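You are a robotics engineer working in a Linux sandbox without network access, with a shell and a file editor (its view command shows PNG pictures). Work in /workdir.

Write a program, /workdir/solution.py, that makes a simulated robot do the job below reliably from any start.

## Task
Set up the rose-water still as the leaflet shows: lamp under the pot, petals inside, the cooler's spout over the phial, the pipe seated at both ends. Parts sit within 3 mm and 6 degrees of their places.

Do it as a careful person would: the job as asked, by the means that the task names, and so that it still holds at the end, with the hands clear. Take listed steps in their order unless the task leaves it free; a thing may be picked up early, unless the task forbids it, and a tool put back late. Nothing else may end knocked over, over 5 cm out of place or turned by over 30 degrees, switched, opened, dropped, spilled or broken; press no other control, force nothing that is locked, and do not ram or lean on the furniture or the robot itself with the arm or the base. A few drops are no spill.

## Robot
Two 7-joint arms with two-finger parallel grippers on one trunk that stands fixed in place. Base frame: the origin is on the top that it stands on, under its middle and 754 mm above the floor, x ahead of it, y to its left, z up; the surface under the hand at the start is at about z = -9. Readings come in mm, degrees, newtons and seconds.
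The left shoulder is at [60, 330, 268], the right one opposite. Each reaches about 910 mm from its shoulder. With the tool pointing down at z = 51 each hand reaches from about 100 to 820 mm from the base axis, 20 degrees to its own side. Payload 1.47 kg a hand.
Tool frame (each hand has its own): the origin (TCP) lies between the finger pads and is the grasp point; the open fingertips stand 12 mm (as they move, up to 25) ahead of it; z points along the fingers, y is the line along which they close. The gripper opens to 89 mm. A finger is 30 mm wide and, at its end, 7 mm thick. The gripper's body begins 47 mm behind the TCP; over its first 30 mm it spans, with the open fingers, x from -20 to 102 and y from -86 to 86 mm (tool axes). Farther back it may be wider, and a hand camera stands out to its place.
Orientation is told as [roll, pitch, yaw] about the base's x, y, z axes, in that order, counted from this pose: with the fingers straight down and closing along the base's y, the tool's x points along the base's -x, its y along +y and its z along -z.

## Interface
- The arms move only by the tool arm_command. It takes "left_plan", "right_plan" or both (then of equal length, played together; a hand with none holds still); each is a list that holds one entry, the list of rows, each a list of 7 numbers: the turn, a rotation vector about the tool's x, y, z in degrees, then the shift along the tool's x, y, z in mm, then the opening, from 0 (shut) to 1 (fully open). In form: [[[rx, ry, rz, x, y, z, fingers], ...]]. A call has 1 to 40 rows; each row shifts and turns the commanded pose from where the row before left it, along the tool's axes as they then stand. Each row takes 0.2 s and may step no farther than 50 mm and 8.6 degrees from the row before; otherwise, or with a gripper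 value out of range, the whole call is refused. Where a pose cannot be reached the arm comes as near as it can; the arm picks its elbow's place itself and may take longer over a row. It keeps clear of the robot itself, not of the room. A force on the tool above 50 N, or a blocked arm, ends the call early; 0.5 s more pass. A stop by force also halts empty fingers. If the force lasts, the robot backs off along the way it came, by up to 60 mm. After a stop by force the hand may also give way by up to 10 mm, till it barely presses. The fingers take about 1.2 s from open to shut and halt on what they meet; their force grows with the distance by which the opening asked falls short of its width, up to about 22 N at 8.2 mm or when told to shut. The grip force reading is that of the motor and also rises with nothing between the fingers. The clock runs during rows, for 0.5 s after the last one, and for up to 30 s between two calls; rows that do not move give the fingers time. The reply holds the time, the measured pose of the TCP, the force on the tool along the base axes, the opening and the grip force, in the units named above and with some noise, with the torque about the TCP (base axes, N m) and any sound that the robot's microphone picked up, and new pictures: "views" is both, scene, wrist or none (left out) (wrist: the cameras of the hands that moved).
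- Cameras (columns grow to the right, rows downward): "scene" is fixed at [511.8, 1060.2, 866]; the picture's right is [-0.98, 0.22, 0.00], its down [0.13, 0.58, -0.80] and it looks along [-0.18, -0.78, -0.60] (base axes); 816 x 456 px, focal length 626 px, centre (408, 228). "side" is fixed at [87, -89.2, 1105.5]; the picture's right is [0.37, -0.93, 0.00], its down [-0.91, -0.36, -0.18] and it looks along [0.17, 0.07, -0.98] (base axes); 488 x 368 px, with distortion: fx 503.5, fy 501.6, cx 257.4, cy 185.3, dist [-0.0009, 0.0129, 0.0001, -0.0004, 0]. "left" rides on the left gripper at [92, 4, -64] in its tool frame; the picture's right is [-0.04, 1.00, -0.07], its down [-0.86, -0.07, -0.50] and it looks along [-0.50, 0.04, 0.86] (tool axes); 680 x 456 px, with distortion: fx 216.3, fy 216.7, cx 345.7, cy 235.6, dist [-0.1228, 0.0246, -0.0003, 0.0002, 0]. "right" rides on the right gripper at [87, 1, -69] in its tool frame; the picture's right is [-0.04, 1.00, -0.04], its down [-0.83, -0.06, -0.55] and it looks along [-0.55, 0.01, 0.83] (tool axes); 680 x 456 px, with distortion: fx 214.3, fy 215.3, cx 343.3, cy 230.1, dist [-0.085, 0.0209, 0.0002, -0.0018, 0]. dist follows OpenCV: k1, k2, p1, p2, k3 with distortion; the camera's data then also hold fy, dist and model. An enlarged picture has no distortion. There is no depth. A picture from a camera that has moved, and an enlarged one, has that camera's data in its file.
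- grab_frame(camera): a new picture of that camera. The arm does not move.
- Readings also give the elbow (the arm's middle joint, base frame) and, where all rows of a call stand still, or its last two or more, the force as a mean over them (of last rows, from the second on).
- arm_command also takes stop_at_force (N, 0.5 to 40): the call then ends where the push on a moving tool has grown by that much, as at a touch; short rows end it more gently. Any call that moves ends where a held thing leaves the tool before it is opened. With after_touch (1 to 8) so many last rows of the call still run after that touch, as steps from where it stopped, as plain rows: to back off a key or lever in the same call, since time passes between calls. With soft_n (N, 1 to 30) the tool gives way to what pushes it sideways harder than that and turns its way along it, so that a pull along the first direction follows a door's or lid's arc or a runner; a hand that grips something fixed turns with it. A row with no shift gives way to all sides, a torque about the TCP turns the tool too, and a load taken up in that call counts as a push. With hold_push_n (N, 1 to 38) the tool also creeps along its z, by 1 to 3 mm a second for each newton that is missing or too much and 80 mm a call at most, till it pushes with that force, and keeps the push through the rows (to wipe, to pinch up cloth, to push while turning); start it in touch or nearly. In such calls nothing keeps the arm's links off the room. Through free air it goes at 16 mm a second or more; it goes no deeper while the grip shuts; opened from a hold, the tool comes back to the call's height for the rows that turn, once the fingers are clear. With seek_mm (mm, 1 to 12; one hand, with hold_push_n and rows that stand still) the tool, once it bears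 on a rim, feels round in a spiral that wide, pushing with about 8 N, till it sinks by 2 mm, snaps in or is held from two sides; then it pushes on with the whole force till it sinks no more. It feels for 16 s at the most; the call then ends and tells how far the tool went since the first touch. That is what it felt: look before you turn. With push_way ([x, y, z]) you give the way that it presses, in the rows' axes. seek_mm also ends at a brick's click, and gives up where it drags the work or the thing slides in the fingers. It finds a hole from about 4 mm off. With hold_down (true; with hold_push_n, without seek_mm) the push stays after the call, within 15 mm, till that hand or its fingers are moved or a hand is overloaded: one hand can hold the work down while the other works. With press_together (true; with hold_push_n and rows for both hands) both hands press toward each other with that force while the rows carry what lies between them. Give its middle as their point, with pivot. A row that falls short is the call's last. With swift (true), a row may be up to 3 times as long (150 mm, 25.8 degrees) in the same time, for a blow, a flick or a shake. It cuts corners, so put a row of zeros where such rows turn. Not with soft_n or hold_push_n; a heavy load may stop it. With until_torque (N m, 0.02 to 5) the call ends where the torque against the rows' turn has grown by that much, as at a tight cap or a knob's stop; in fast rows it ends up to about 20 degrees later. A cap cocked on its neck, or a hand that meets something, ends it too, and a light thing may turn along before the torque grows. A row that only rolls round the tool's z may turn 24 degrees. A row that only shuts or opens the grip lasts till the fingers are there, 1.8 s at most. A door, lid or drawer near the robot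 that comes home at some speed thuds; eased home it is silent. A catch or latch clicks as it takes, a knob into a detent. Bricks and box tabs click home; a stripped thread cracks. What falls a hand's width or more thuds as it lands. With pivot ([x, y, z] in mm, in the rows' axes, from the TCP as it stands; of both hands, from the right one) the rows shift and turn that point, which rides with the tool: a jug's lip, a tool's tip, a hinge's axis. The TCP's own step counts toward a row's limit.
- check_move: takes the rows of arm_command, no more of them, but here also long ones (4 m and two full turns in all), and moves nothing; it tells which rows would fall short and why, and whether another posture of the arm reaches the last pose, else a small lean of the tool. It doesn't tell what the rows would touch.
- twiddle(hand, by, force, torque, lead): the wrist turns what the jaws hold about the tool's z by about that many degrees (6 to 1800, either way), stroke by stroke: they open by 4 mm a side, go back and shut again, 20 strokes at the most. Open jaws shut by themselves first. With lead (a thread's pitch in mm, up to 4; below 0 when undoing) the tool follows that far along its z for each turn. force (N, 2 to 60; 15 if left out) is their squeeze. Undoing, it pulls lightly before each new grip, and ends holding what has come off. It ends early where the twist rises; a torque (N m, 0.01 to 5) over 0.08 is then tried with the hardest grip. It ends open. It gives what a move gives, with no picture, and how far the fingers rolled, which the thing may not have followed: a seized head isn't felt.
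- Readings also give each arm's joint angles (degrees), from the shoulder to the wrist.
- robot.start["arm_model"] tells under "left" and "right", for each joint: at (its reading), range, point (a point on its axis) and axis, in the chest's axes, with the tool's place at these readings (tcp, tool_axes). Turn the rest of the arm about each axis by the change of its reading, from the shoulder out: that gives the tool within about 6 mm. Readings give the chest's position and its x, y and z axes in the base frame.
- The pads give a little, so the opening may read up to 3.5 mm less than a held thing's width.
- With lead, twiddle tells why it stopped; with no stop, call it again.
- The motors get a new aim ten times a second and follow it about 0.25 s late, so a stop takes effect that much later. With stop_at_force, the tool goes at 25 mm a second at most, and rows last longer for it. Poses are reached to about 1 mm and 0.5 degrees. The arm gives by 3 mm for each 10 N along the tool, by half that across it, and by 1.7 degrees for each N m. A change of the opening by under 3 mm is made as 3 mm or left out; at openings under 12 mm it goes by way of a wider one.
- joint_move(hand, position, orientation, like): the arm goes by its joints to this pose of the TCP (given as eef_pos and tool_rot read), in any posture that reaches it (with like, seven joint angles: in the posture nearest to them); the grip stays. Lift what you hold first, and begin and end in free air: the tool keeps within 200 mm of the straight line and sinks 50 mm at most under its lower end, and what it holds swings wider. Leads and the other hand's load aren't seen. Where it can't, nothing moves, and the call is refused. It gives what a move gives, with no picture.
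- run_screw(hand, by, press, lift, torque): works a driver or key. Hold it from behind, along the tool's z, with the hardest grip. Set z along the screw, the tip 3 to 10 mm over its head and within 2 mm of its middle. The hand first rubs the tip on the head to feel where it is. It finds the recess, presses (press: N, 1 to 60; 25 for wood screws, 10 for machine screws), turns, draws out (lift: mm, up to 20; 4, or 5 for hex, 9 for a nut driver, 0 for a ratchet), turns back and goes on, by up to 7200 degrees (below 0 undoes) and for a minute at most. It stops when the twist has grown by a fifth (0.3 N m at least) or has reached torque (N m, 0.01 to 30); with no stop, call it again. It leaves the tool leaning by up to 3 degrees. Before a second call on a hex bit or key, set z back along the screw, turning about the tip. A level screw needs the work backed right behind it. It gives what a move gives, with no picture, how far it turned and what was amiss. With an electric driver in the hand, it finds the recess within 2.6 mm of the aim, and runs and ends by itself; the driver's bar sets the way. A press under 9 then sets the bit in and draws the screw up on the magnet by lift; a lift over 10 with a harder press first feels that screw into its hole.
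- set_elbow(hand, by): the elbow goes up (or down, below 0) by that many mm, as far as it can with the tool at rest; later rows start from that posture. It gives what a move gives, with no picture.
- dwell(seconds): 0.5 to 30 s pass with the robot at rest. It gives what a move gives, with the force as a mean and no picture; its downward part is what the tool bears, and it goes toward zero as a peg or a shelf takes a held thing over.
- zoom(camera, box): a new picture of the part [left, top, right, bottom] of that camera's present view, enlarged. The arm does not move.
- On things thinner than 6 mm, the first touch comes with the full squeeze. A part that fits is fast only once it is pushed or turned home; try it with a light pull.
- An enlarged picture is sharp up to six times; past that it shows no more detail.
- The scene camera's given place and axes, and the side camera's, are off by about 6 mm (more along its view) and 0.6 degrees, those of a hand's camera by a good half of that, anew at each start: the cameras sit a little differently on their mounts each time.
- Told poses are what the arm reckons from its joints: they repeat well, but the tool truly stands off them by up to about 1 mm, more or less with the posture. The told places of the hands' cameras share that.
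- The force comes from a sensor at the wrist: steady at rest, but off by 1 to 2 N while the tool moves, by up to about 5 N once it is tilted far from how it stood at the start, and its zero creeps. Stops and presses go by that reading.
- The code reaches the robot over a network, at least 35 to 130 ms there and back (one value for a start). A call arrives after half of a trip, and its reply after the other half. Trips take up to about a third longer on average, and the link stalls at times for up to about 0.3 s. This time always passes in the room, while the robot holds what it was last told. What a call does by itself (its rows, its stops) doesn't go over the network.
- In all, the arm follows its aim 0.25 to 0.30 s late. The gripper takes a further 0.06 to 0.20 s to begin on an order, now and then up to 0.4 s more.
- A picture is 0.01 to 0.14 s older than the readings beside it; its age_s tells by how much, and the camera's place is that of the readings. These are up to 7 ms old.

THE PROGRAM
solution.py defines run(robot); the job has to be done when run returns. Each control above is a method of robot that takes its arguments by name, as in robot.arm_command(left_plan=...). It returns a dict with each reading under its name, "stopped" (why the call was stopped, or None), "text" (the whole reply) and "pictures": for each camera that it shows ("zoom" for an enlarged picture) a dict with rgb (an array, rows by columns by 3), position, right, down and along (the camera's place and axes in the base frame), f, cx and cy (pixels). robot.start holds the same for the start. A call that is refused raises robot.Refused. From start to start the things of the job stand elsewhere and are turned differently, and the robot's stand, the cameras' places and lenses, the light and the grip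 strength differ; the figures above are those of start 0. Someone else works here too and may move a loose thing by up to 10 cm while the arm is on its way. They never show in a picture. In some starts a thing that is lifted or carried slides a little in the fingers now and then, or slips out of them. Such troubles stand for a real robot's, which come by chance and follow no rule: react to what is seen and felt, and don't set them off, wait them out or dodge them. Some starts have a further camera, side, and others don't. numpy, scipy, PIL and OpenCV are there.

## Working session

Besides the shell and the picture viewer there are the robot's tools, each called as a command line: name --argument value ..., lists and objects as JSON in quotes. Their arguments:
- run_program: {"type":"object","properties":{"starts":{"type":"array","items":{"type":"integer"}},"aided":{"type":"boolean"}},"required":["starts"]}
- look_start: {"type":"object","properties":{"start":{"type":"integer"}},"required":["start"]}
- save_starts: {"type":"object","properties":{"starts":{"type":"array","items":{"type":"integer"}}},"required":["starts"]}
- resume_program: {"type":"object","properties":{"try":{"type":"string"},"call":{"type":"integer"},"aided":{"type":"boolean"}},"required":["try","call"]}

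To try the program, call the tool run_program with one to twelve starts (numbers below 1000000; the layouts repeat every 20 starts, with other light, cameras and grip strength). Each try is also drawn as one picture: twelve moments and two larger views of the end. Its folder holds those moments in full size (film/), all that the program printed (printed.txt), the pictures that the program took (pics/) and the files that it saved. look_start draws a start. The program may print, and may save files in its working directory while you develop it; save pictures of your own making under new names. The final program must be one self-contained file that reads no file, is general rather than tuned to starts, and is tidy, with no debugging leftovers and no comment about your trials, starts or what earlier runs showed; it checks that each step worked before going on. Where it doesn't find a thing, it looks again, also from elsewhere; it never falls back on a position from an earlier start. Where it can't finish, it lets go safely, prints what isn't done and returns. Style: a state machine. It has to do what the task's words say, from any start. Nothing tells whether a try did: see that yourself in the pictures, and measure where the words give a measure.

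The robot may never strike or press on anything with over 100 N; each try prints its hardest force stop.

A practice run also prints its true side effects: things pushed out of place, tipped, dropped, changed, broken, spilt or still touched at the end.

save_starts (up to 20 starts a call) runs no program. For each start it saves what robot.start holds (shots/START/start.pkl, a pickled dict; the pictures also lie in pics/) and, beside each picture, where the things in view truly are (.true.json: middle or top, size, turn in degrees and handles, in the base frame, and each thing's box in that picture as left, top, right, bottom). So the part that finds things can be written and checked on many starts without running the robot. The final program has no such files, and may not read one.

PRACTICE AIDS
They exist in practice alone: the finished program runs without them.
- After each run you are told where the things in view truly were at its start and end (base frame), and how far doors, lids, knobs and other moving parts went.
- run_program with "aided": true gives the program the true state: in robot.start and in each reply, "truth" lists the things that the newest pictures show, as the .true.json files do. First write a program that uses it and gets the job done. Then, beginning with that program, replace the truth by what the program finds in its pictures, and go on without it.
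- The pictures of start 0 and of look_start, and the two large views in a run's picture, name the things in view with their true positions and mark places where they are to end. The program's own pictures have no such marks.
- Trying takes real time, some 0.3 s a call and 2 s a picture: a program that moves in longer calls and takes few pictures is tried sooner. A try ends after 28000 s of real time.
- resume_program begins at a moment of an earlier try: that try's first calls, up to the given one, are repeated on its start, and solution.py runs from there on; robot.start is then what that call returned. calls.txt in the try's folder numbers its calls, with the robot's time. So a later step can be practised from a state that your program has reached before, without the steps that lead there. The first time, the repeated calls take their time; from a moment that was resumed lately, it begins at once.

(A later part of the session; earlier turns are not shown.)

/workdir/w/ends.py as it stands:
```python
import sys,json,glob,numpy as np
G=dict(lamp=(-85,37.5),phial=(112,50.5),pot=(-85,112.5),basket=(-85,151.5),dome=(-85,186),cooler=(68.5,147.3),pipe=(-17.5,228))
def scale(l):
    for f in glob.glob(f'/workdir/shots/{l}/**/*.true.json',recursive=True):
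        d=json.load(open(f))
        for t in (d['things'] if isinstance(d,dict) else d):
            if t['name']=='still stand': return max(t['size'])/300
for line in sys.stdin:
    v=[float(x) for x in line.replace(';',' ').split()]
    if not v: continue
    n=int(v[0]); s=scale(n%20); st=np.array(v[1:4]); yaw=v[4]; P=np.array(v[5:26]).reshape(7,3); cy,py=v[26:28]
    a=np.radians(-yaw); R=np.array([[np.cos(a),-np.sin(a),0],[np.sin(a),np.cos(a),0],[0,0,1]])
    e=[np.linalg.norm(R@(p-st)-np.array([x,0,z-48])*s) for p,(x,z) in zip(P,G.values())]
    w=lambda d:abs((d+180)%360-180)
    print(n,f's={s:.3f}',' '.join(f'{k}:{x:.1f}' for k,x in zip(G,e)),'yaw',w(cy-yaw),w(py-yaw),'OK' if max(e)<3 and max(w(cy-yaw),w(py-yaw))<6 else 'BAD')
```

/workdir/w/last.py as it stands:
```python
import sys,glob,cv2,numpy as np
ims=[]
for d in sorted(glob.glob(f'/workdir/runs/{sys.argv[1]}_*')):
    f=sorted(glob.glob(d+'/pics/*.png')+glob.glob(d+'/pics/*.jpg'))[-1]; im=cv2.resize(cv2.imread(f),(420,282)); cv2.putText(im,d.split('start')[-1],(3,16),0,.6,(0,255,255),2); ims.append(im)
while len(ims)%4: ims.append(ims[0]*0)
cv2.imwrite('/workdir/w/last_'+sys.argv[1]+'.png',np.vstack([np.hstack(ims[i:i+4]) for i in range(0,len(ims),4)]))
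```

View /workdir/w/last_068.png

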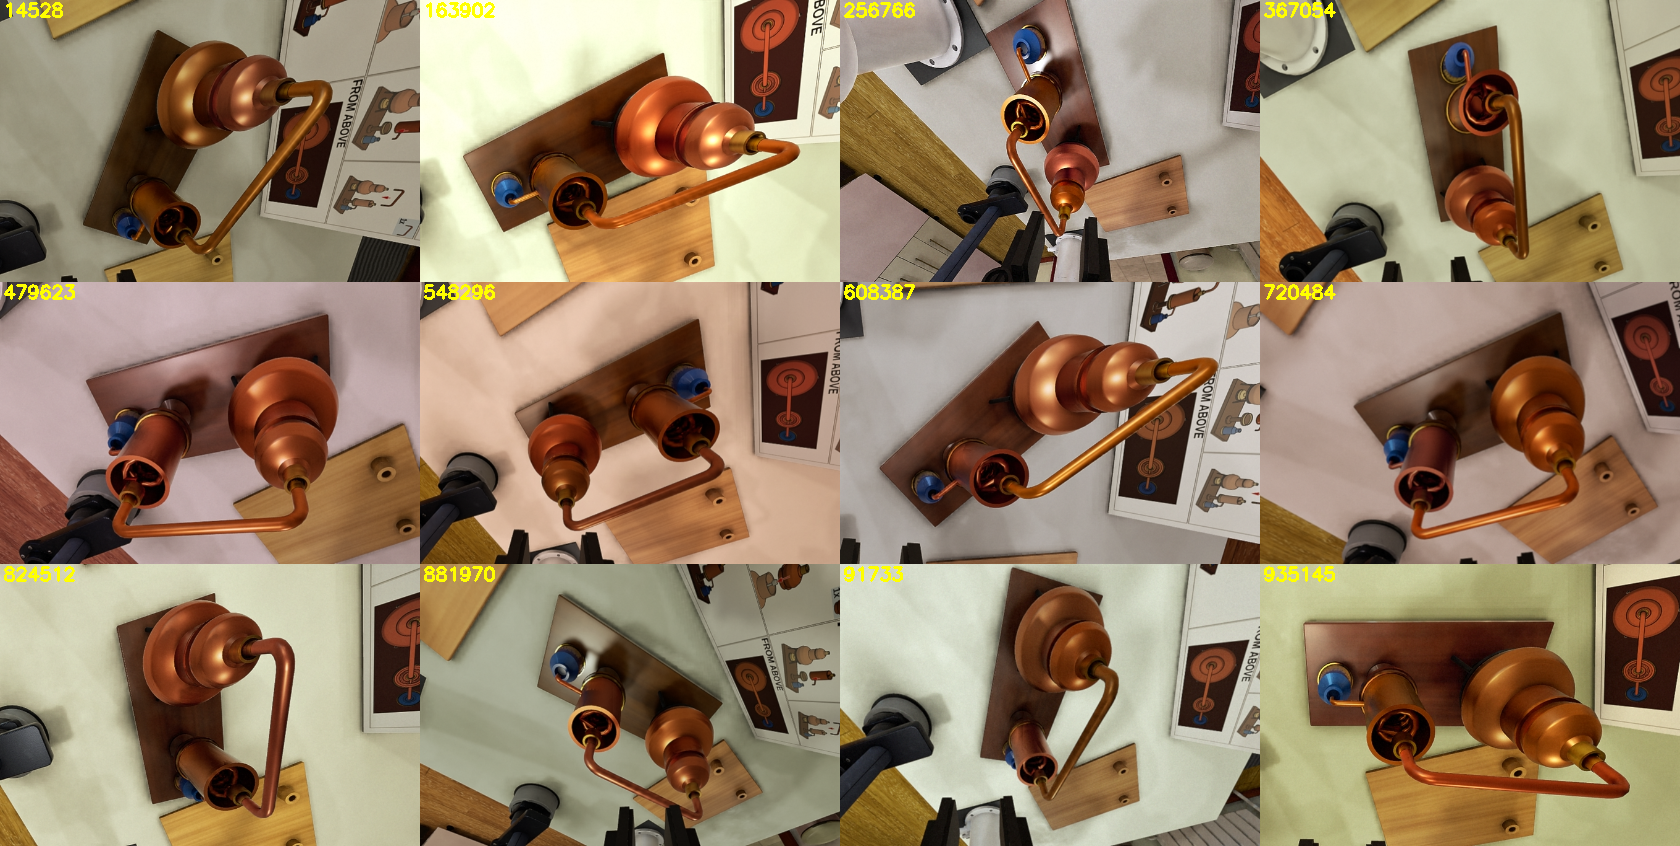

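run_program --starts '[631780,174961,842309,395431,562875,718257,103698,987119,240155,456022,809537,66801]'

```text
start 631780: the program ran to its end; ended at 572 s after 384 calls; force stops 0; side effects: none; picture: runs/069_start631780/film.png
truly, at the start (base frame, mm): still stand middle [229.0, -32.0, 36.0], turned 23.0 degrees; spirit lamp middle [215.0, 384.0, 13.0], turned -113.0 degrees; blue phial middle [186.0, -383.0, 25.0], turned 62.0 degrees; copper still pot middle [430.0, 298.0, 48.0], turned 5.0 degrees; petal basket middle [299.0, 215.0, 30.0], turned -140.0 degrees; onion dome middle [373.0, 179.0, 31.0], turned -57.0 degrees; coil cooler middle [283.0, -237.0, 54.0], turned 145.0 degrees; swan-neck pipe middle [421.0, -333.0, 32.0], turned -91.0 degrees; still leaflet middle [618.0, -35.0, 114.0], turned -89.0 degrees; pipe board middle [336.0, -331.0, 8.0], turned -91.0 degrees; small yellow t-shirt middle [614.0, 339.0, 23.0], its own corners (two of the hem, then the upper outer ends) [[693.0, 341.0, -8.0], [621.0, 335.0, -8.0], [567.0, 439.0, -8.0], [667.0, 261.0, -8.0]], the middle of its top edge [531.0, 363.0, -4.0], 20% lying open; pot board middle [357.0, 254.0, -5.0], turned -93.0 degrees
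truly, at the end (base frame, mm): still stand middle [229.0, -32.0, 36.0], turned 23.0 degrees; spirit lamp middle [155.0, -62.0, 26.0], turned 135.0 degrees; blue phial middle [326.0, 9.0, 39.0], turned 116.0 degrees; copper still pot middle [155.0, -63.0, 97.0], turned -32.0 degrees; petal basket middle [155.0, -62.0, 134.0], turned -177.0 degrees; onion dome middle [155.0, -62.0, 167.0], turned -97.0 degrees; coil cooler middle [290.0, -7.0, 130.0], turned 21.0 degrees; swan-neck pipe middle [215.0, -38.0, 206.0], turned 23.0 degrees
The still is set up.

start 174961: the program ran to its end; ended at 595 s after 426 calls; force stops 0; side effects: none; picture: runs/069_start174961/film.png
truly, at the start (base frame, mm): still stand middle [256.0, 149.0, 37.0], turned -4.0 degrees; spirit lamp middle [267.0, 550.0, 18.0], turned -4.0 degrees; blue phial middle [140.0, -208.0, 23.0], turned -67.0 degrees; copper still pot middle [406.0, 535.0, 50.0], turned 124.0 degrees; petal basket middle [258.0, 391.0, 31.0], turned -47.0 degrees; onion dome middle [366.0, 395.0, 32.0], turned 69.0 degrees; coil cooler middle [292.0, -96.0, 56.0], turned -9.0 degrees; swan-neck pipe middle [385.0, -119.0, 33.0], turned -90.0 degrees; pot board middle [346.0, 484.0, -5.0], turned -99.0 degrees; still leaflet middle [579.0, 155.0, 123.0], turned -96.0 degrees; pipe board middle [298.0, -120.0, 9.0], turned -90.0 degrees; small yellow t-shirt middle [612.0, 536.0, 23.0], its own corners (two of the hem, then the upper outer ends) [[692.0, 533.0, -7.0], [619.0, 532.0, -7.0], [572.0, 639.0, -8.0], [660.0, 454.0, -8.0]], the middle of its top edge [531.0, 566.0, -4.0], 20% lying open
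truly, at the end (base frame, mm): still stand middle [256.0, 149.0, 37.0], turned -4.0 degrees; spirit lamp middle [173.0, 156.0, 27.0], turned -21.0 degrees; blue phial middle [364.0, 140.0, 40.0], turned -133.0 degrees; copper still pot middle [173.0, 156.0, 100.0], turned 44.0 degrees; petal basket middle [173.0, 155.0, 138.0], turned -126.0 degrees; onion dome middle [173.0, 156.0, 172.0], turned 7.0 degrees; coil cooler middle [322.0, 144.0, 134.0], turned -4.0 degrees; swan-neck pipe middle [239.0, 151.0, 212.0], turned -5.0 degrees
lamp: it has moved
lamp: it is no longer where it was
The still is set up.

start 842309: the program ran to its end; ended at 574 s after 416 calls; force stops 0; side effects: none; picture: runs/069_start842309/film.png
truly, at the start (base frame, mm): still stand middle [260.0, -180.0, 43.0], turned 6.0 degrees; spirit lamp middle [172.0, 136.0, 25.0], turned -112.0 degrees; blue phial middle [264.0, -567.0, 29.0], turned -68.0 degrees; copper still pot middle [281.0, 273.0, 56.0], turned -70.0 degrees; petal basket middle [229.0, 73.0, 38.0], turned -9.0 degrees; onion dome middle [317.0, 143.0, 39.0], turned 95.0 degrees; coil cooler middle [326.0, -377.0, 61.0], turned -107.0 degrees; swan-neck pipe middle [441.0, -422.0, 39.0], turned -87.0 degrees; still leaflet middle [592.0, -91.0, 130.0], turned -85.0 degrees; pipe board middle [355.0, -426.0, 15.0], turned -87.0 degrees; pot board middle [272.0, 180.0, 2.0], turned -78.0 degrees; small yellow t-shirt middle [535.0, 277.0, 30.0], its own corners (two of the hem, then the upper outer ends) [[613.0, 290.0, -1.0], [543.0, 274.0, -1.0], [475.0, 369.0, -1.0], [598.0, 207.0, -1.0]], the middle of its top edge [450.0, 290.0, 3.0], 20% lying open
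truly, at the end (base frame, mm): still stand middle [260.0, -180.0, 43.0], turned 6.0 degrees; spirit lamp middle [180.0, -187.0, 34.0], turned -76.0 degrees; blue phial middle [366.0, -170.0, 46.0], turned -6.0 degrees; copper still pot middle [179.0, -188.0, 105.0], turned -80.0 degrees; petal basket middle [179.0, -189.0, 142.0], turned -19.0 degrees; onion dome middle [179.0, -189.0, 175.0], turned 100.0 degrees; coil cooler middle [324.0, -173.0, 137.0], turned 5.0 degrees; swan-neck pipe middle [243.0, -182.0, 214.0], turned 7.0 degrees
phial: no longer where last seen: phial
pipe: it does not seem to sit in its place
The still is set up.

start 395431: the program ran to its end; ended at 531 s after 373 calls; force stops 0; side effects: none; picture: runs/069_start395431/film.png
truly, at the start (base frame, mm): still stand middle [336.0, 88.0, 45.0], turned -156.0 degrees; spirit lamp middle [217.0, 466.0, 26.0], turned 37.0 degrees; blue phial middle [275.0, -370.0, 31.0], turned 82.0 degrees; copper still pot middle [403.0, 463.0, 58.0], turned 127.0 degrees; petal basket middle [234.0, 323.0, 39.0], turned 1.0 degrees; onion dome middle [392.0, 296.0, 40.0], turned -92.0 degrees; coil cooler middle [347.0, -172.0, 64.0], turned -46.0 degrees; swan-neck pipe middle [451.0, -193.0, 41.0], turned -83.0 degrees; pipe board middle [365.0, -203.0, 17.0], turned -83.0 degrees; still leaflet middle [628.0, 136.0, 124.0], turned -86.0 degrees; pot board middle [338.0, 387.0, 3.0], turned -94.0 degrees
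truly, at the end (base frame, mm): still stand middle [336.0, 88.0, 45.0], turned -156.0 degrees; spirit lamp middle [411.0, 122.0, 35.0], turned 30.0 degrees; blue phial middle [237.0, 43.0, 48.0], turned 91.0 degrees; copper still pot middle [411.0, 121.0, 108.0], turned 76.0 degrees; petal basket middle [411.0, 122.0, 146.0], turned 26.0 degrees; onion dome middle [411.0, 122.0, 179.0], turned -128.0 degrees; coil cooler middle [276.0, 61.0, 141.0], turned -155.0 degrees; swan-neck pipe middle [352.0, 95.0, 219.0], turned -156.0 degrees
The still is set up.

start 562875: the program ran to its end; ended at 582 s after 397 calls; force stops 0; side effects: none; picture: runs/069_start562875/film.png
truly, at the start (base frame, mm): still stand middle [277.0, 94.0, 40.0], turned -14.0 degrees; spirit lamp middle [201.0, 363.0, 22.0], turned -128.0 degrees; blue phial middle [187.0, -422.0, 26.0], turned -176.0 degrees; copper still pot middle [388.0, 444.0, 53.0], turned -61.0 degrees; petal basket middle [244.0, 268.0, 35.0], turned 88.0 degrees; onion dome middle [297.0, 332.0, 36.0], turned 144.0 degrees; coil cooler middle [302.0, -186.0, 59.0], turned 84.0 degrees; swan-neck pipe middle [414.0, -261.0, 37.0], turned -85.0 degrees; still leaflet middle [570.0, 34.0, 126.0], turned -88.0 degrees; pipe board middle [329.0, -268.0, 13.0], turned -85.0 degrees; pot board middle [301.0, 339.0, -1.0], turned -87.0 degrees; small yellow t-shirt middle [557.0, 404.0, 27.0], its own corners (two of the hem, then the upper outer ends) [[636.0, 412.0, -3.0], [564.0, 401.0, -3.0], [504.0, 501.0, -4.0], [615.0, 329.0, -4.0]], the middle of its top edge [473.0, 423.0, 0.0], 20% lying open
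truly, at the end (base frame, mm): still stand middle [277.0, 94.0, 40.0], turned -14.0 degrees; spirit lamp middle [199.0, 114.0, 31.0], turned 130.0 degrees; blue phial middle [380.0, 69.0, 43.0], turned -147.0 degrees; copper still pot middle [199.0, 114.0, 102.0], turned -136.0 degrees; petal basket middle [199.0, 114.0, 139.0], turned 57.0 degrees; onion dome middle [198.0, 115.0, 173.0], turned 84.0 degrees; coil cooler middle [340.0, 78.0, 135.0], turned -14.0 degrees; swan-neck pipe middle [260.0, 99.0, 212.0], turned -15.0 degrees
The still is set up.

start 718257: the program ran to its end; ended at 548 s after 378 calls; force stops 0; side effects: none; picture: runs/069_start718257/film.png
truly, at the start (base frame, mm): still stand middle [257.0, -91.0, 42.0], turned 163.0 degrees; spirit lamp middle [301.0, 290.0, 22.0], turned -82.0 degrees; blue phial middle [231.0, -434.0, 35.0], turned 68.0 degrees; copper still pot middle [392.0, 346.0, 54.0], turned -78.0 degrees; petal basket middle [237.0, 192.0, 35.0], turned 8.0 degrees; onion dome middle [335.0, 207.0, 36.0], turned -179.0 degrees; coil cooler middle [333.0, -317.0, 61.0], turned -153.0 degrees; swan-neck pipe middle [427.0, -335.0, 38.0], turned -78.0 degrees; still leaflet middle [595.0, 16.0, 124.0], turned -86.0 degrees; pipe board middle [341.0, -354.0, 13.0], turned -78.0 degrees; pot board middle [330.0, 249.0, -1.0], turned -92.0 degrees
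truly, at the end (base frame, mm): still stand middle [257.0, -91.0, 42.0], turned 163.0 degrees; spirit lamp middle [337.0, -115.0, 32.0], turned -111.0 degrees; blue phial middle [152.0, -60.0, 45.0], turned 128.0 degrees; copper still pot middle [337.0, -115.0, 106.0], turned -130.0 degrees; petal basket middle [338.0, -116.0, 144.0], turned -9.0 degrees; onion dome middle [337.0, -115.0, 178.0], turned 159.0 degrees; coil cooler middle [193.0, -72.0, 140.0], turned 163.0 degrees; swan-neck pipe middle [273.0, -96.0, 219.0], turned 163.0 degrees
The still is set up.

start 103698: the program ran to its end; ended at 602 s after 437 calls; force stops 0; side effects: none; picture: runs/069_start103698/film.png
truly, at the start (base frame, mm): still stand middle [197.0, -23.0, 36.0], turned 118.0 degrees; spirit lamp middle [219.0, 279.0, 17.0], turned -116.0 degrees; blue phial middle [185.0, -405.0, 30.0], turned 62.0 degrees; copper still pot middle [344.0, 382.0, 48.0], turned -103.0 degrees; petal basket middle [288.0, 188.0, 30.0], turned 5.0 degrees; onion dome middle [338.0, 242.0, 31.0], turned 92.0 degrees; coil cooler middle [309.0, -266.0, 55.0], turned -162.0 degrees; swan-neck pipe middle [384.0, -331.0, 32.0], turned -95.0 degrees; still leaflet middle [591.0, -25.0, 119.0], turned -92.0 degrees; pipe board middle [298.0, -322.0, 8.0], turned -95.0 degrees
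truly, at the end (base frame, mm): still stand middle [197.0, -23.0, 36.0], turned 118.0 degrees; spirit lamp middle [234.0, -95.0, 27.0], turned -20.0 degrees; blue phial middle [146.0, 72.0, 39.0], turned 50.0 degrees; copper still pot middle [235.0, -95.0, 99.0], turned 147.0 degrees; petal basket middle [235.0, -95.0, 136.0], turned -20.0 degrees; onion dome middle [234.0, -95.0, 169.0], turned 31.0 degrees; coil cooler middle [166.0, 37.0, 132.0], turned 116.0 degrees; swan-neck pipe middle [204.0, -37.0, 209.0], turned 118.0 degrees
pot: the carry was stopped in row 5 (left hand): the held thing left the tool; the commanded pose is now the measured one
pot: it has left the hand
basket: the move was stopped in row 6 (left hand): the held thing left the tool; the commanded pose is now the measured one
The still is set up.

start 987119: the program ran to its end; ended at 741 s after 491 calls; force stops 0; side effects: none; picture: runs/069_start987119/film.png
truly, at the start (base frame, mm): still stand middle [275.0, -44.0, 40.0], turned -90.0 degrees; spirit lamp middle [210.0, 317.0, 21.0], turned -165.0 degrees; blue phial middle [229.0, -359.0, 33.0], turned 71.0 degrees; copper still pot middle [367.0, 344.0, 52.0], turned 81.0 degrees; petal basket middle [183.0, 250.0, 34.0], turned -177.0 degrees; onion dome middle [279.0, 181.0, 35.0], turned -112.0 degrees; coil cooler middle [272.0, -254.0, 59.0], turned -28.0 degrees; swan-neck pipe middle [353.0, -326.0, 36.0], turned -87.0 degrees; still leaflet middle [557.0, -41.0, 119.0], turned -90.0 degrees; pipe board middle [265.0, -330.0, 11.0], turned -87.0 degrees; small yellow t-shirt middle [544.0, 328.0, 25.0], its own corners (two of the hem, then the upper outer ends) [[623.0, 330.0, -5.0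], [551.0, 324.0, -5.0], [497.0, 428.0, -6.0], [597.0, 249.0, -6.0]], the middle of its top edge [461.0, 353.0, -2.0], 20% lying open; pot board middle [280.0, 262.0, -3.0], turned -87.0 degrees
truly, at the end (base frame, mm): still stand middle [275.0, -44.0, 40.0], turned -90.0 degrees; spirit lamp middle [276.0, 39.0, 30.0], turned -166.0 degrees; blue phial middle [274.0, -153.0, 42.0], turned 145.0 degrees; copper still pot middle [276.0, 39.0, 103.0], turned 21.0 degrees; petal basket middle [277.0, 39.0, 141.0], turned 152.0 degrees; onion dome middle [276.0, 39.0, 175.0], turned -126.0 degrees; coil cooler middle [275.0, -110.0, 136.0], turned -90.0 degrees; swan-neck pipe middle [276.0, -26.0, 215.0], turned -91.0 degrees
cooler: the carry was stopped in row 15 (right hand): the held thing left the tool; the commanded pose is now the measured one
cooler: it has left the hand
cooler: it is no longer where it was
cooler: the stand is not where it was
The still is set up.

start 240155: the program ran to its end; ended at 534 s after 379 calls; force stops 0; side effects: none; picture: runs/069_start240155/film.png
truly, at the start (base frame, mm): still stand middle [277.0, 94.0, 40.0], turned -14.0 degrees; spirit lamp middle [201.0, 363.0, 22.0], turned -128.0 degrees; blue phial middle [187.0, -422.0, 26.0], turned -176.0 degrees; copper still pot middle [388.0, 444.0, 53.0], turned -61.0 degrees; petal basket middle [244.0, 268.0, 35.0], turned 88.0 degrees; onion dome middle [297.0, 332.0, 36.0], turned 144.0 degrees; coil cooler middle [302.0, -186.0, 59.0], turned 84.0 degrees; swan-neck pipe middle [414.0, -261.0, 37.0], turned -85.0 degrees; still leaflet middle [570.0, 34.0, 126.0], turned -88.0 degrees; pipe board middle [329.0, -268.0, 13.0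], turned -85.0 degrees; pot board middle [301.0, 339.0, -1.0], turned -87.0 degrees
truly, at the end (base frame, mm): still stand middle [277.0, 94.0, 40.0], turned -14.0 degrees; spirit lamp middle [199.0, 113.0, 31.0], turned 127.0 degrees; blue phial middle [380.0, 68.0, 43.0], turned -146.0 degrees; copper still pot middle [199.0, 114.0, 102.0], turned -149.0 degrees; petal basket middle [200.0, 115.0, 139.0], turned 58.0 degrees; onion dome middle [199.0, 115.0, 173.0], turned 84.0 degrees; coil cooler middle [340.0, 78.0, 135.0], turned -15.0 degrees; swan-neck pipe middle [261.0, 99.0, 212.0], turned -15.0 degrees
The still is set up.

start 456022: the program ran to its end; ended at 547 s after 386 calls; force stops 0; side effects: none; picture: runs/069_start456022/film.png
truly, at the start (base frame, mm): still stand middle [278.0, -35.0, 41.0], turned -174.0 degrees; spirit lamp middle [183.0, 429.0, 22.0], turned 109.0 degrees; blue phial middle [226.0, -277.0, 34.0], turned 113.0 degrees; copper still pot middle [308.0, 490.0, 49.0], turned 12.0 degrees; petal basket middle [234.0, 340.0, 35.0], turned 40.0 degrees; onion dome middle [322.0, 352.0, 36.0], turned -110.0 degrees; coil cooler middle [347.0, -149.0, 59.0], turned 106.0 degrees; swan-neck pipe middle [429.0, -221.0, 37.0], turned -87.0 degrees; still leaflet middle [583.0, 85.0, 119.0], turned -89.0 degrees; pipe board middle [345.0, -226.0, 13.0], turned -87.0 degrees; pot board middle [291.0, 351.0, 0.0], turned -86.0 degrees
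truly, at the end (base frame, mm): still stand middle [278.0, -35.0, 41.0], turned -174.0 degrees; spirit lamp middle [357.0, -26.0, 32.0], turned -5.0 degrees; blue phial middle [173.0, -45.0, 44.0], turned 134.0 degrees; copper still pot middle [357.0, -27.0, 102.0], turned -130.0 degrees; petal basket middle [357.0, -28.0, 139.0], turned -14.0 degrees; onion dome middle [356.0, -27.0, 171.0], turned 166.0 degrees; coil cooler middle [213.0, -41.0, 134.0], turned -174.0 degrees; swan-neck pipe middle [293.0, -33.0, 210.0], turned -175.0 degrees
The still is set up.

start 809537: the program ran to its end; ended at 606 s after 413 calls; force stops 0; side effects: none; picture: runs/069_start809537/film.png
truly, at the start (base frame, mm): still stand middle [257.0, -91.0, 42.0], turned 163.0 degrees; spirit lamp middle [301.0, 290.0, 22.0], turned -82.0 degrees; blue phial middle [231.0, -434.0, 35.0], turned 68.0 degrees; copper still pot middle [392.0, 346.0, 54.0], turned -78.0 degrees; petal basket middle [237.0, 192.0, 35.0], turned 8.0 degrees; onion dome middle [335.0, 207.0, 36.0], turned -179.0 degrees; coil cooler middle [333.0, -317.0, 61.0], turned -153.0 degrees; swan-neck pipe middle [427.0, -335.0, 38.0], turned -78.0 degrees; still leaflet middle [595.0, 16.0, 124.0], turned -86.0 degrees; pipe board middle [341.0, -354.0, 13.0], turned -78.0 degrees; pot board middle [330.0, 249.0, -1.0], turned -92.0 degrees; small yellow t-shirt middle [578.0, 343.0, 27.0], its own corners (two of the hem, then the upper outer ends) [[657.0, 350.0, -4.0], [585.0, 339.0, -4.0], [526.0, 440.0, -4.0], [636.0, 268.0, -4.0]], the middle of its top edge [494.0, 362.0, 0.0], 20% lying open
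truly, at the end (base frame, mm): still stand middle [257.0, -91.0, 42.0], turned 163.0 degrees; spirit lamp middle [337.0, -115.0, 32.0], turned -128.0 degrees; blue phial middle [152.0, -59.0, 45.0], turned 112.0 degrees; copper still pot middle [337.0, -115.0, 106.0], turned -140.0 degrees; petal basket middle [338.0, -115.0, 144.0], turned -9.0 degrees; onion dome middle [337.0, -114.0, 178.0], turned 150.0 degrees; coil cooler middle [193.0, -71.0, 140.0], turned 163.0 degrees; swan-neck pipe middle [274.0, -95.0, 219.0], turned 163.0 degrees
cooler: it is no longer where it was
The still is set up.

start 66801: the program ran to its end; ended at 526 s after 376 calls; force stops 0; side effects: none; picture: runs/069_start66801/film.png
truly, at the start (base frame, mm): still stand middle [256.0, 149.0, 37.0], turned -4.0 degrees; spirit lamp middle [267.0, 550.0, 18.0], turned -4.0 degrees; blue phial middle [140.0, -208.0, 23.0], turned -67.0 degrees; copper still pot middle [406.0, 535.0, 50.0], turned 124.0 degrees; petal basket middle [258.0, 391.0, 31.0], turned -47.0 degrees; onion dome middle [366.0, 395.0, 32.0], turned 69.0 degrees; coil cooler middle [292.0, -96.0, 56.0], turned -9.0 degrees; swan-neck pipe middle [385.0, -119.0, 33.0], turned -90.0 degrees; pot board middle [346.0, 484.0, -5.0], turned -99.0 degrees; small yellow t-shirt middle [612.0, 536.0, 23.0], its own corners (two of the hem, then the upper outer ends) [[692.0, 533.0, -7.0], [619.0, 532.0, -7.0], [572.0, 639.0, -8.0], [660.0, 454.0, -8.0]], the middle of its top edge [531.0, 566.0, -4.0], 20% lying open; still leaflet middle [579.0, 155.0, 123.0], turned -96.0 degrees; pipe board middle [298.0, -120.0, 9.0], turned -90.0 degrees
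truly, at the end (base frame, mm): still stand middle [256.0, 149.0, 37.0], turned -4.0 degrees; spirit lamp middle [174.0, 155.0, 27.0], turned -83.0 degrees; blue phial middle [364.0, 140.0, 40.0], turned -147.0 degrees; copper still pot middle [173.0, 156.0, 100.0], turned 75.0 degrees; petal basket middle [174.0, 155.0, 138.0], turned -127.0 degrees; onion dome middle [174.0, 156.0, 172.0], turned 5.0 degrees; coil cooler middle [322.0, 145.0, 134.0], turned -3.0 degrees; swan-neck pipe middle [239.0, 151.0, 212.0], turned -4.0 degrees
The still is set up.
```

```bash
cd /workdir && python3 w/ends.py <<'EOF'
631780 229 -32 36 23; 155 -62 26; 326 9 39; 155 -63 97; 155 -62 134; 155 -62 167; 290 -7 130; 215 -38 206; 21 23
174961 256 149 37 -4; 173 156 27; 364 140 40; 173 156 100; 173 155 138; 173 156 172; 322 144 134; 239 151 212; -4 -5
842309 260 -180 43 6; 180 -187 34; 366 -170 46; 179 -188 105; 179 -189 142; 179 -189 175; 324 -173 137; 243 -182 214; 5 7
395431 336 88 45 -156; 411 122 35; 237 43 48; 411 121 108; 411 122 146; 411 122 179; 276 61 141; 352 95 219; -155 -156
562875 277 94 40 -14; 199 114 31; 380 69 43; 199 114 102; 199 114 139; 198 115 173; 340 78 135; 260 99 212; -14 -15
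718257 257 -91 42 163; 337 -115 32; 152 -60 45; 337 -115 106; 338 -116 144; 337 -115 178; 193 -72 140; 273 -96 219; 163 163
103698 197 -23 36 118; 234 -95 27; 146 72 39; 235 -95 99; 235 -95 136; 234 -95 169; 166 37 132; 204 -37 209; 116 118
987119 275 -44 40 -90; 276 39 30; 274 -153 42; 276 39 103; 277 39 141; 276 39 175; 275 -110 136; 276 -26 215; -90 -91
240155 277 94 40 -14; 199 113 31; 380 68 43; 199 114 102; 200 115 139; 199 115 173; 340 78 135; 261 99 212; -15 -15
456022 278 -35 41 -174; 357 -26 32; 173 -45 44; 357 -27 102; 357 -28 139; 356 -27 171; 213 -41 134; 293 -33 210; -174 -175
809537 257 -91 42 163; 337 -115 32; 152 -59 45; 337 -115 106; 338 -115 144; 337 -114 178; 193 -71 140; 274 -95 219; 163 163
66801 256 149 37 -4; 174 155 27; 364 140 40; 173 156 100; 174 155 138; 174 156 172; 322 145 134; 239 151 212; -3 -4
EOF
python3 w/last.py 069; python3 w/lint.py; cmp solution.py w/final_v6.py && echo same; grep -n -i -E "open\(|truth|pickle|imwrite|\.save\(|debug|trial|start [0-9]" solution.py | head; for d in runs/068_* runs/069_*; do echo "== $d"; cat $d/printed.txt; done | grep -v "^The still"
```

```text
631780 s=0.947 lamp:1.4 phial:1.0 pot:0.5 basket:1.4 dome:1.5 cooler:1.4 pipe:1.4 yaw 2.0 0.0 OK
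174961 s=0.970 lamp:1.5 phial:1.6 pot:1.5 basket:1.0 dome:1.8 cooler:0.8 pipe:0.9 yaw 0.0 1.0 OK
842309 s=0.950 lamp:1.8 phial:1.3 pot:1.1 basket:1.1 dome:1.3 cooler:0.8 pipe:0.5 yaw 1.0 1.0 OK
395431 s=0.967 lamp:0.6 phial:1.1 pot:0.8 basket:1.1 dome:0.8 cooler:0.5 pipe:0.6 yaw 1.0 0.0 OK
562875 s=0.950 lamp:1.1 phial:1.0 pot:0.9 basket:0.9 dome:2.5 cooler:0.7 pipe:1.6 yaw 0.0 1.0 OK
718257 s=0.983 lamp:0.5 phial:1.4 pot:0.7 basket:1.2 dome:0.5 cooler:0.9 pipe:0.5 yaw 0.0 0.0 OK
103698 s=0.957 lamp:1.6 phial:1.0 pot:1.3 basket:1.0 dome:1.5 cooler:2.4 pipe:1.4 yaw 2.0 0.0 OK
987119 s=0.973 lamp:1.1 phial:1.1 pot:1.1 basket:2.0 dome:1.2 cooler:0.9 pipe:1.4 yaw 0.0 1.0 OK
240155 s=0.950 lamp:1.2 phial:0.7 pot:0.9 basket:2.1 dome:2.4 cooler:0.7 pipe:1.4 yaw 1.0 1.0 OK
456022 s=0.940 lamp:1.2 phial:1.2 pot:0.7 basket:1.6 dome:1.5 cooler:1.3 pipe:1.4 yaw 0.0 1.0 OK
809537 s=0.983 lamp:0.5 phial:0.7 pot:0.7 basket:1.2 dome:1.5 cooler:0.6 pipe:1.2 yaw 0.0 0.0 OK
66801 s=0.970 lamp:0.4 phial:1.6 pot:1.5 basket:0.7 dome:1.7 cooler:1.0 pipe:0.9 yaw 1.0 0.0 OK
unused top ['run']
unused attrs set()
unused methods []
blank runs []
same
== runs/068_start14528
lamp: no longer where last seen: lamp
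== runs/068_start163902
lamp: the carry was stopped in row 12 (left hand): the held thing left the tool; the commanded pose is now the measured one
== runs/068_start256766
pipe: it does not seem to sit in its place
== runs/068_start367054
pot: it does not seem to sit in its place
pot: it does not seem to sit in its place
basket: no longer where last seen: basket
pipe: it does not seem to sit in its place
== runs/068_start479623
== runs/068_start548296
pipe: it does not seem to sit in its place
== runs/068_start608387
== runs/068_start720484
lamp: the carry was stopped in row 12 (left hand): the held thing left the tool; the commanded pose is now the measured one
phial: the move was stopped in row 6 (right hand): the held thing left the tool; the commanded pose is now the measured one
pot: no longer where last seen: basket
== runs/068_start824512
== runs/068_start881970
pot: it does not seem to sit in its place
== runs/068_start91733
pipe: it does not seem to sit in its place
== runs/068_start935145
== runs/069_start103698
pot: the carry was stopped in row 5 (left hand): the held thing left the tool; the commanded pose is now the measured one
pot: it has left the hand
basket: the move was stopped in row 6 (left hand): the held thing left the tool; the commanded pose is now the measured one
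== runs/069_start174961
lamp: it has moved
lamp: it is no longer where it was
== runs/069_start240155
== runs/069_start395431
== runs/069_start456022
== runs/069_start562875
== runs/069_start631780
== runs/069_start66801
== runs/069_start718257
== runs/069_start809537
cooler: it is no longer where it was
== runs/069_start842309
phial: no longer where last seen: phial
pipe: it does not seem to sit in its place
== runs/069_start987119
cooler: the carry was stopped in row 15 (right hand): the held thing left the tool; the commanded pose is now the measured one
cooler: it has left the hand
cooler: it is no longer where it was
cooler: the stand is not where it was
```

View /workdir/runs/069_start987119/film.png

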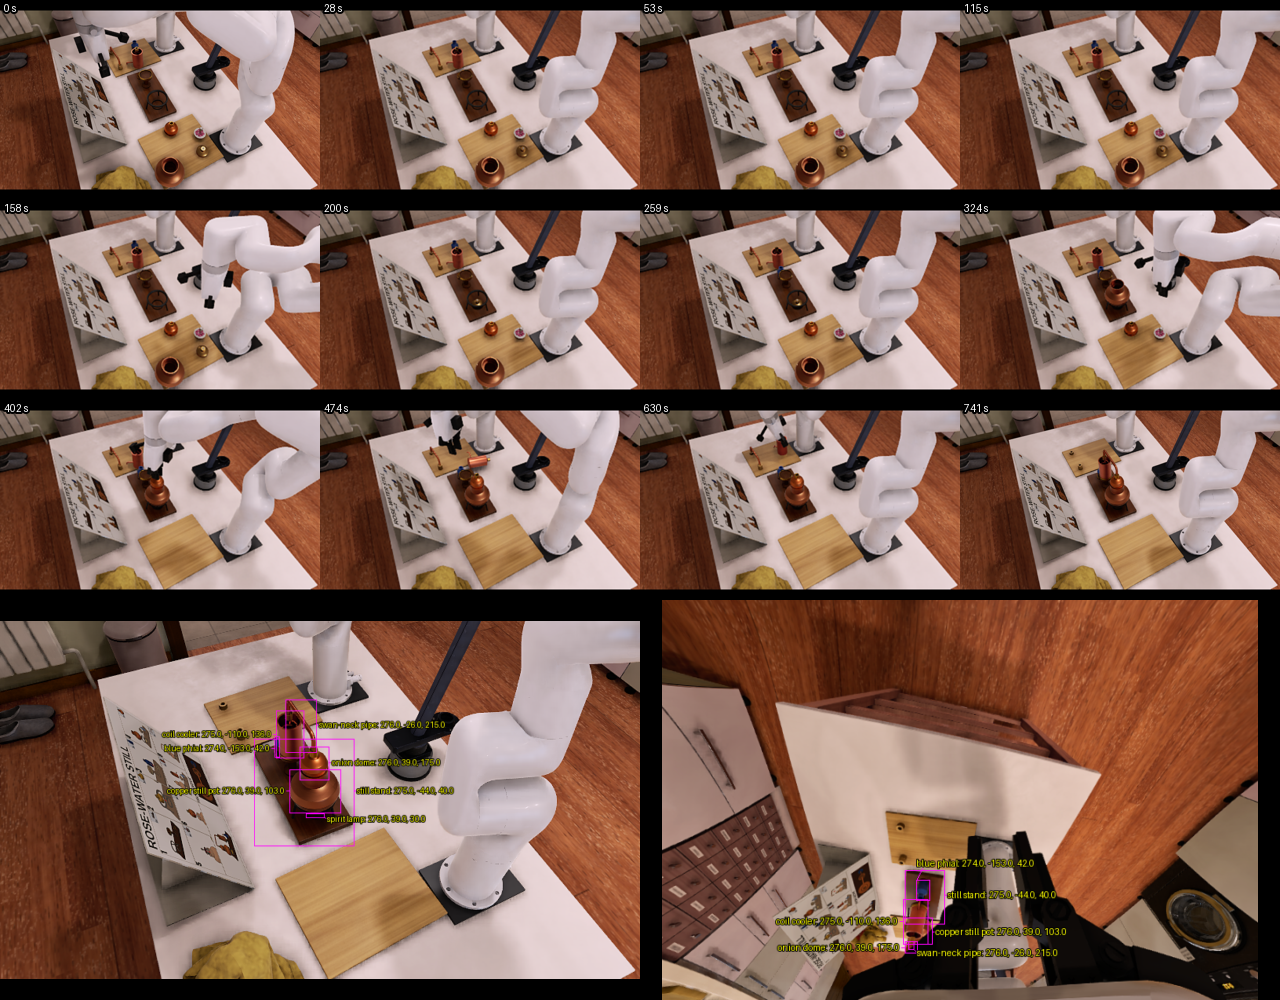

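View /workdir/w/last_069.png

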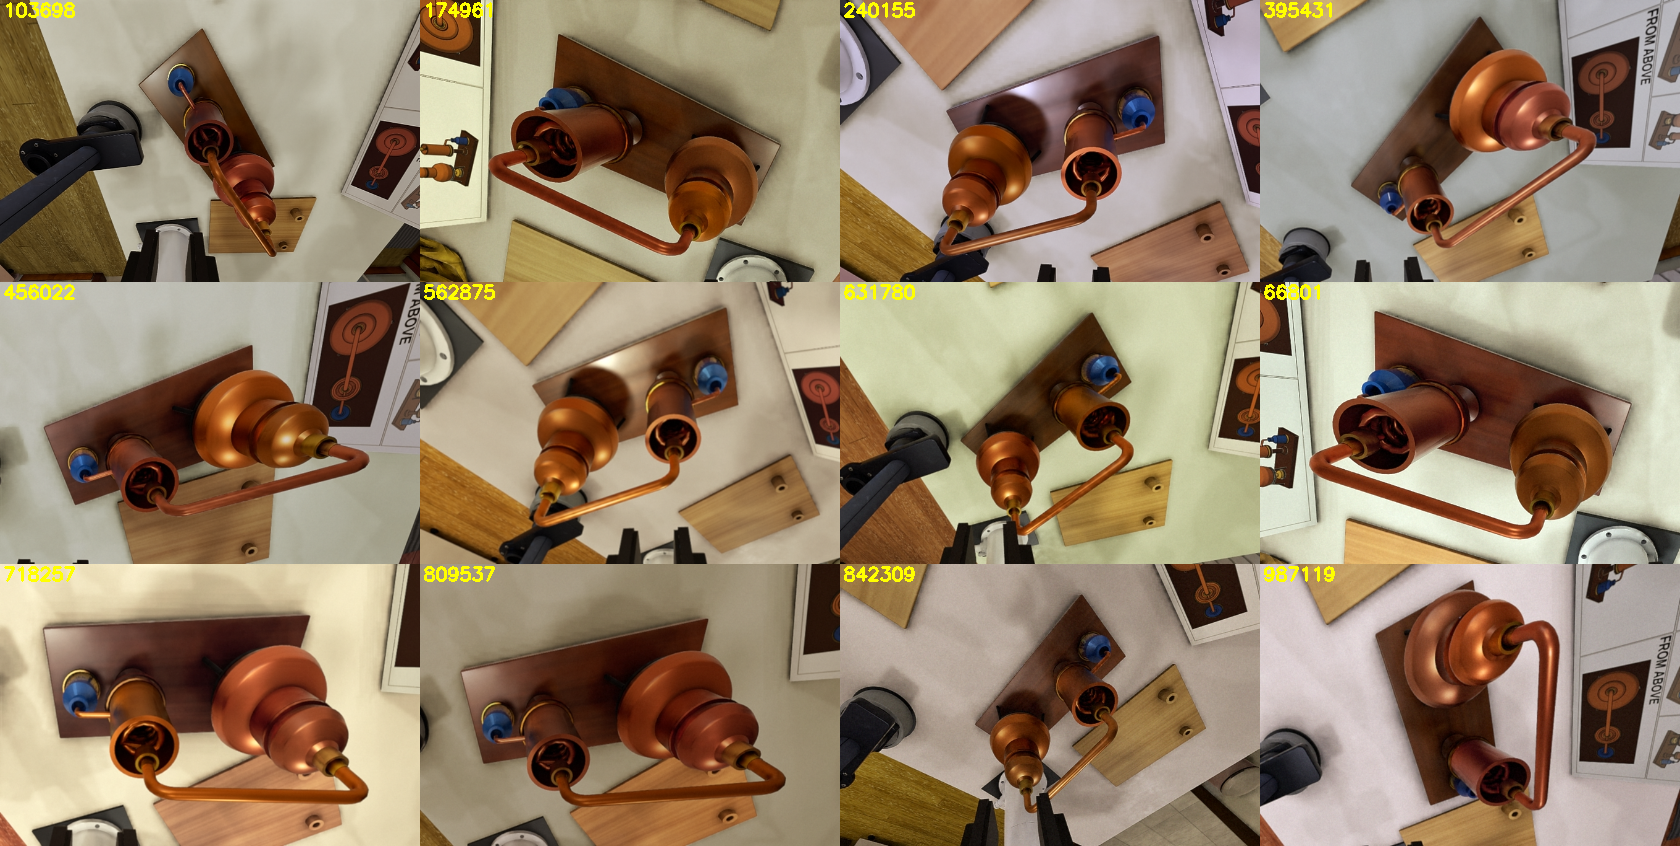

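```bash
cd /workdir && python3 -m py_compile solution.py && wc -l solution.py && sed -n 1,40p solution.py && grep -n "^import\|^from" solution.py && tail -20 solution.py
```

```text
1931 solution.py
"""Sets up the rose-water still.

A state machine (class Job) takes the parts in the leaflet's order. It finds each one by fitting its outline to
the hand cameras' pictures, picks a grasp that also suits the seat, measures how the part sits in the fingers,
lowers it by feel, and looks whether it is seated before it goes on. Lengths are in mm, angles in degrees.
"""

from collections import Counter
from contextlib import suppress
from copy import copy
from dataclasses import dataclass, replace
from enum import Enum, auto
from functools import cached_property, reduce
from itertools import chain, cycle, islice, product
from typing import Callable, NamedTuple

import cv2
import numpy as np
from scipy.spatial import Delaunay, cKDTree
from scipy.spatial.transform import Rotation

# ---------------------------------------------------------------- geometry

X, Y, Z = np.eye(3)
FINGERS_DOWN = np.diag([-1.0, 1.0, -1.0])


def unit(v):
    v = np.asarray(v, float)
    return v / np.maximum(np.linalg.norm(v, axis=-1, keepdims=True), 1e-12)


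def norm(v):
    return np.linalg.norm(v, axis=-1)


def dot(a, b):
    return (a * b).sum(-1)


8:from collections import Counter
9:from contextlib import suppress
10:from copy import copy
11:from dataclasses import dataclass, replace
12:from enum import Enum, auto
13:from functools import cached_property, reduce
14:from itertools import chain, cycle, islice, product
15:from typing import Callable, NamedTuple
17:import cv2
18:import numpy as np
19:from scipy.spatial import Delaunay, cKDTree
20:from scipy.spatial.transform import Rotation
            self.note_left(seat if norm((below.t - seat.t)[:2]) < 30 else below)
        arm.set_opening(max(arm.opening, arm.width + 2 * RELEASE_GAP))
        self.rise(arm)
        return State.PREPARE if any(arm.mount is arm.told_mount for arm in self.arms) else State.INSPECT

    def do_finish(self):
        """Puts down what is still held, clears the hands and tells what is left undone."""
        for step in (self.do_set_aside, self.do_put_down):
            with suppress(*self.mishaps):
                if self.holding:
                    step()
        for arm in self.arms:
            with suppress(*self.mishaps):
                self.park(arm)
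        print(f"Not done, not in place: {', '.join(self.waiting)}." if self.waiting else "The still is set up.")
        return State.DONE


def run(robot):
    Job(robot).run()
```

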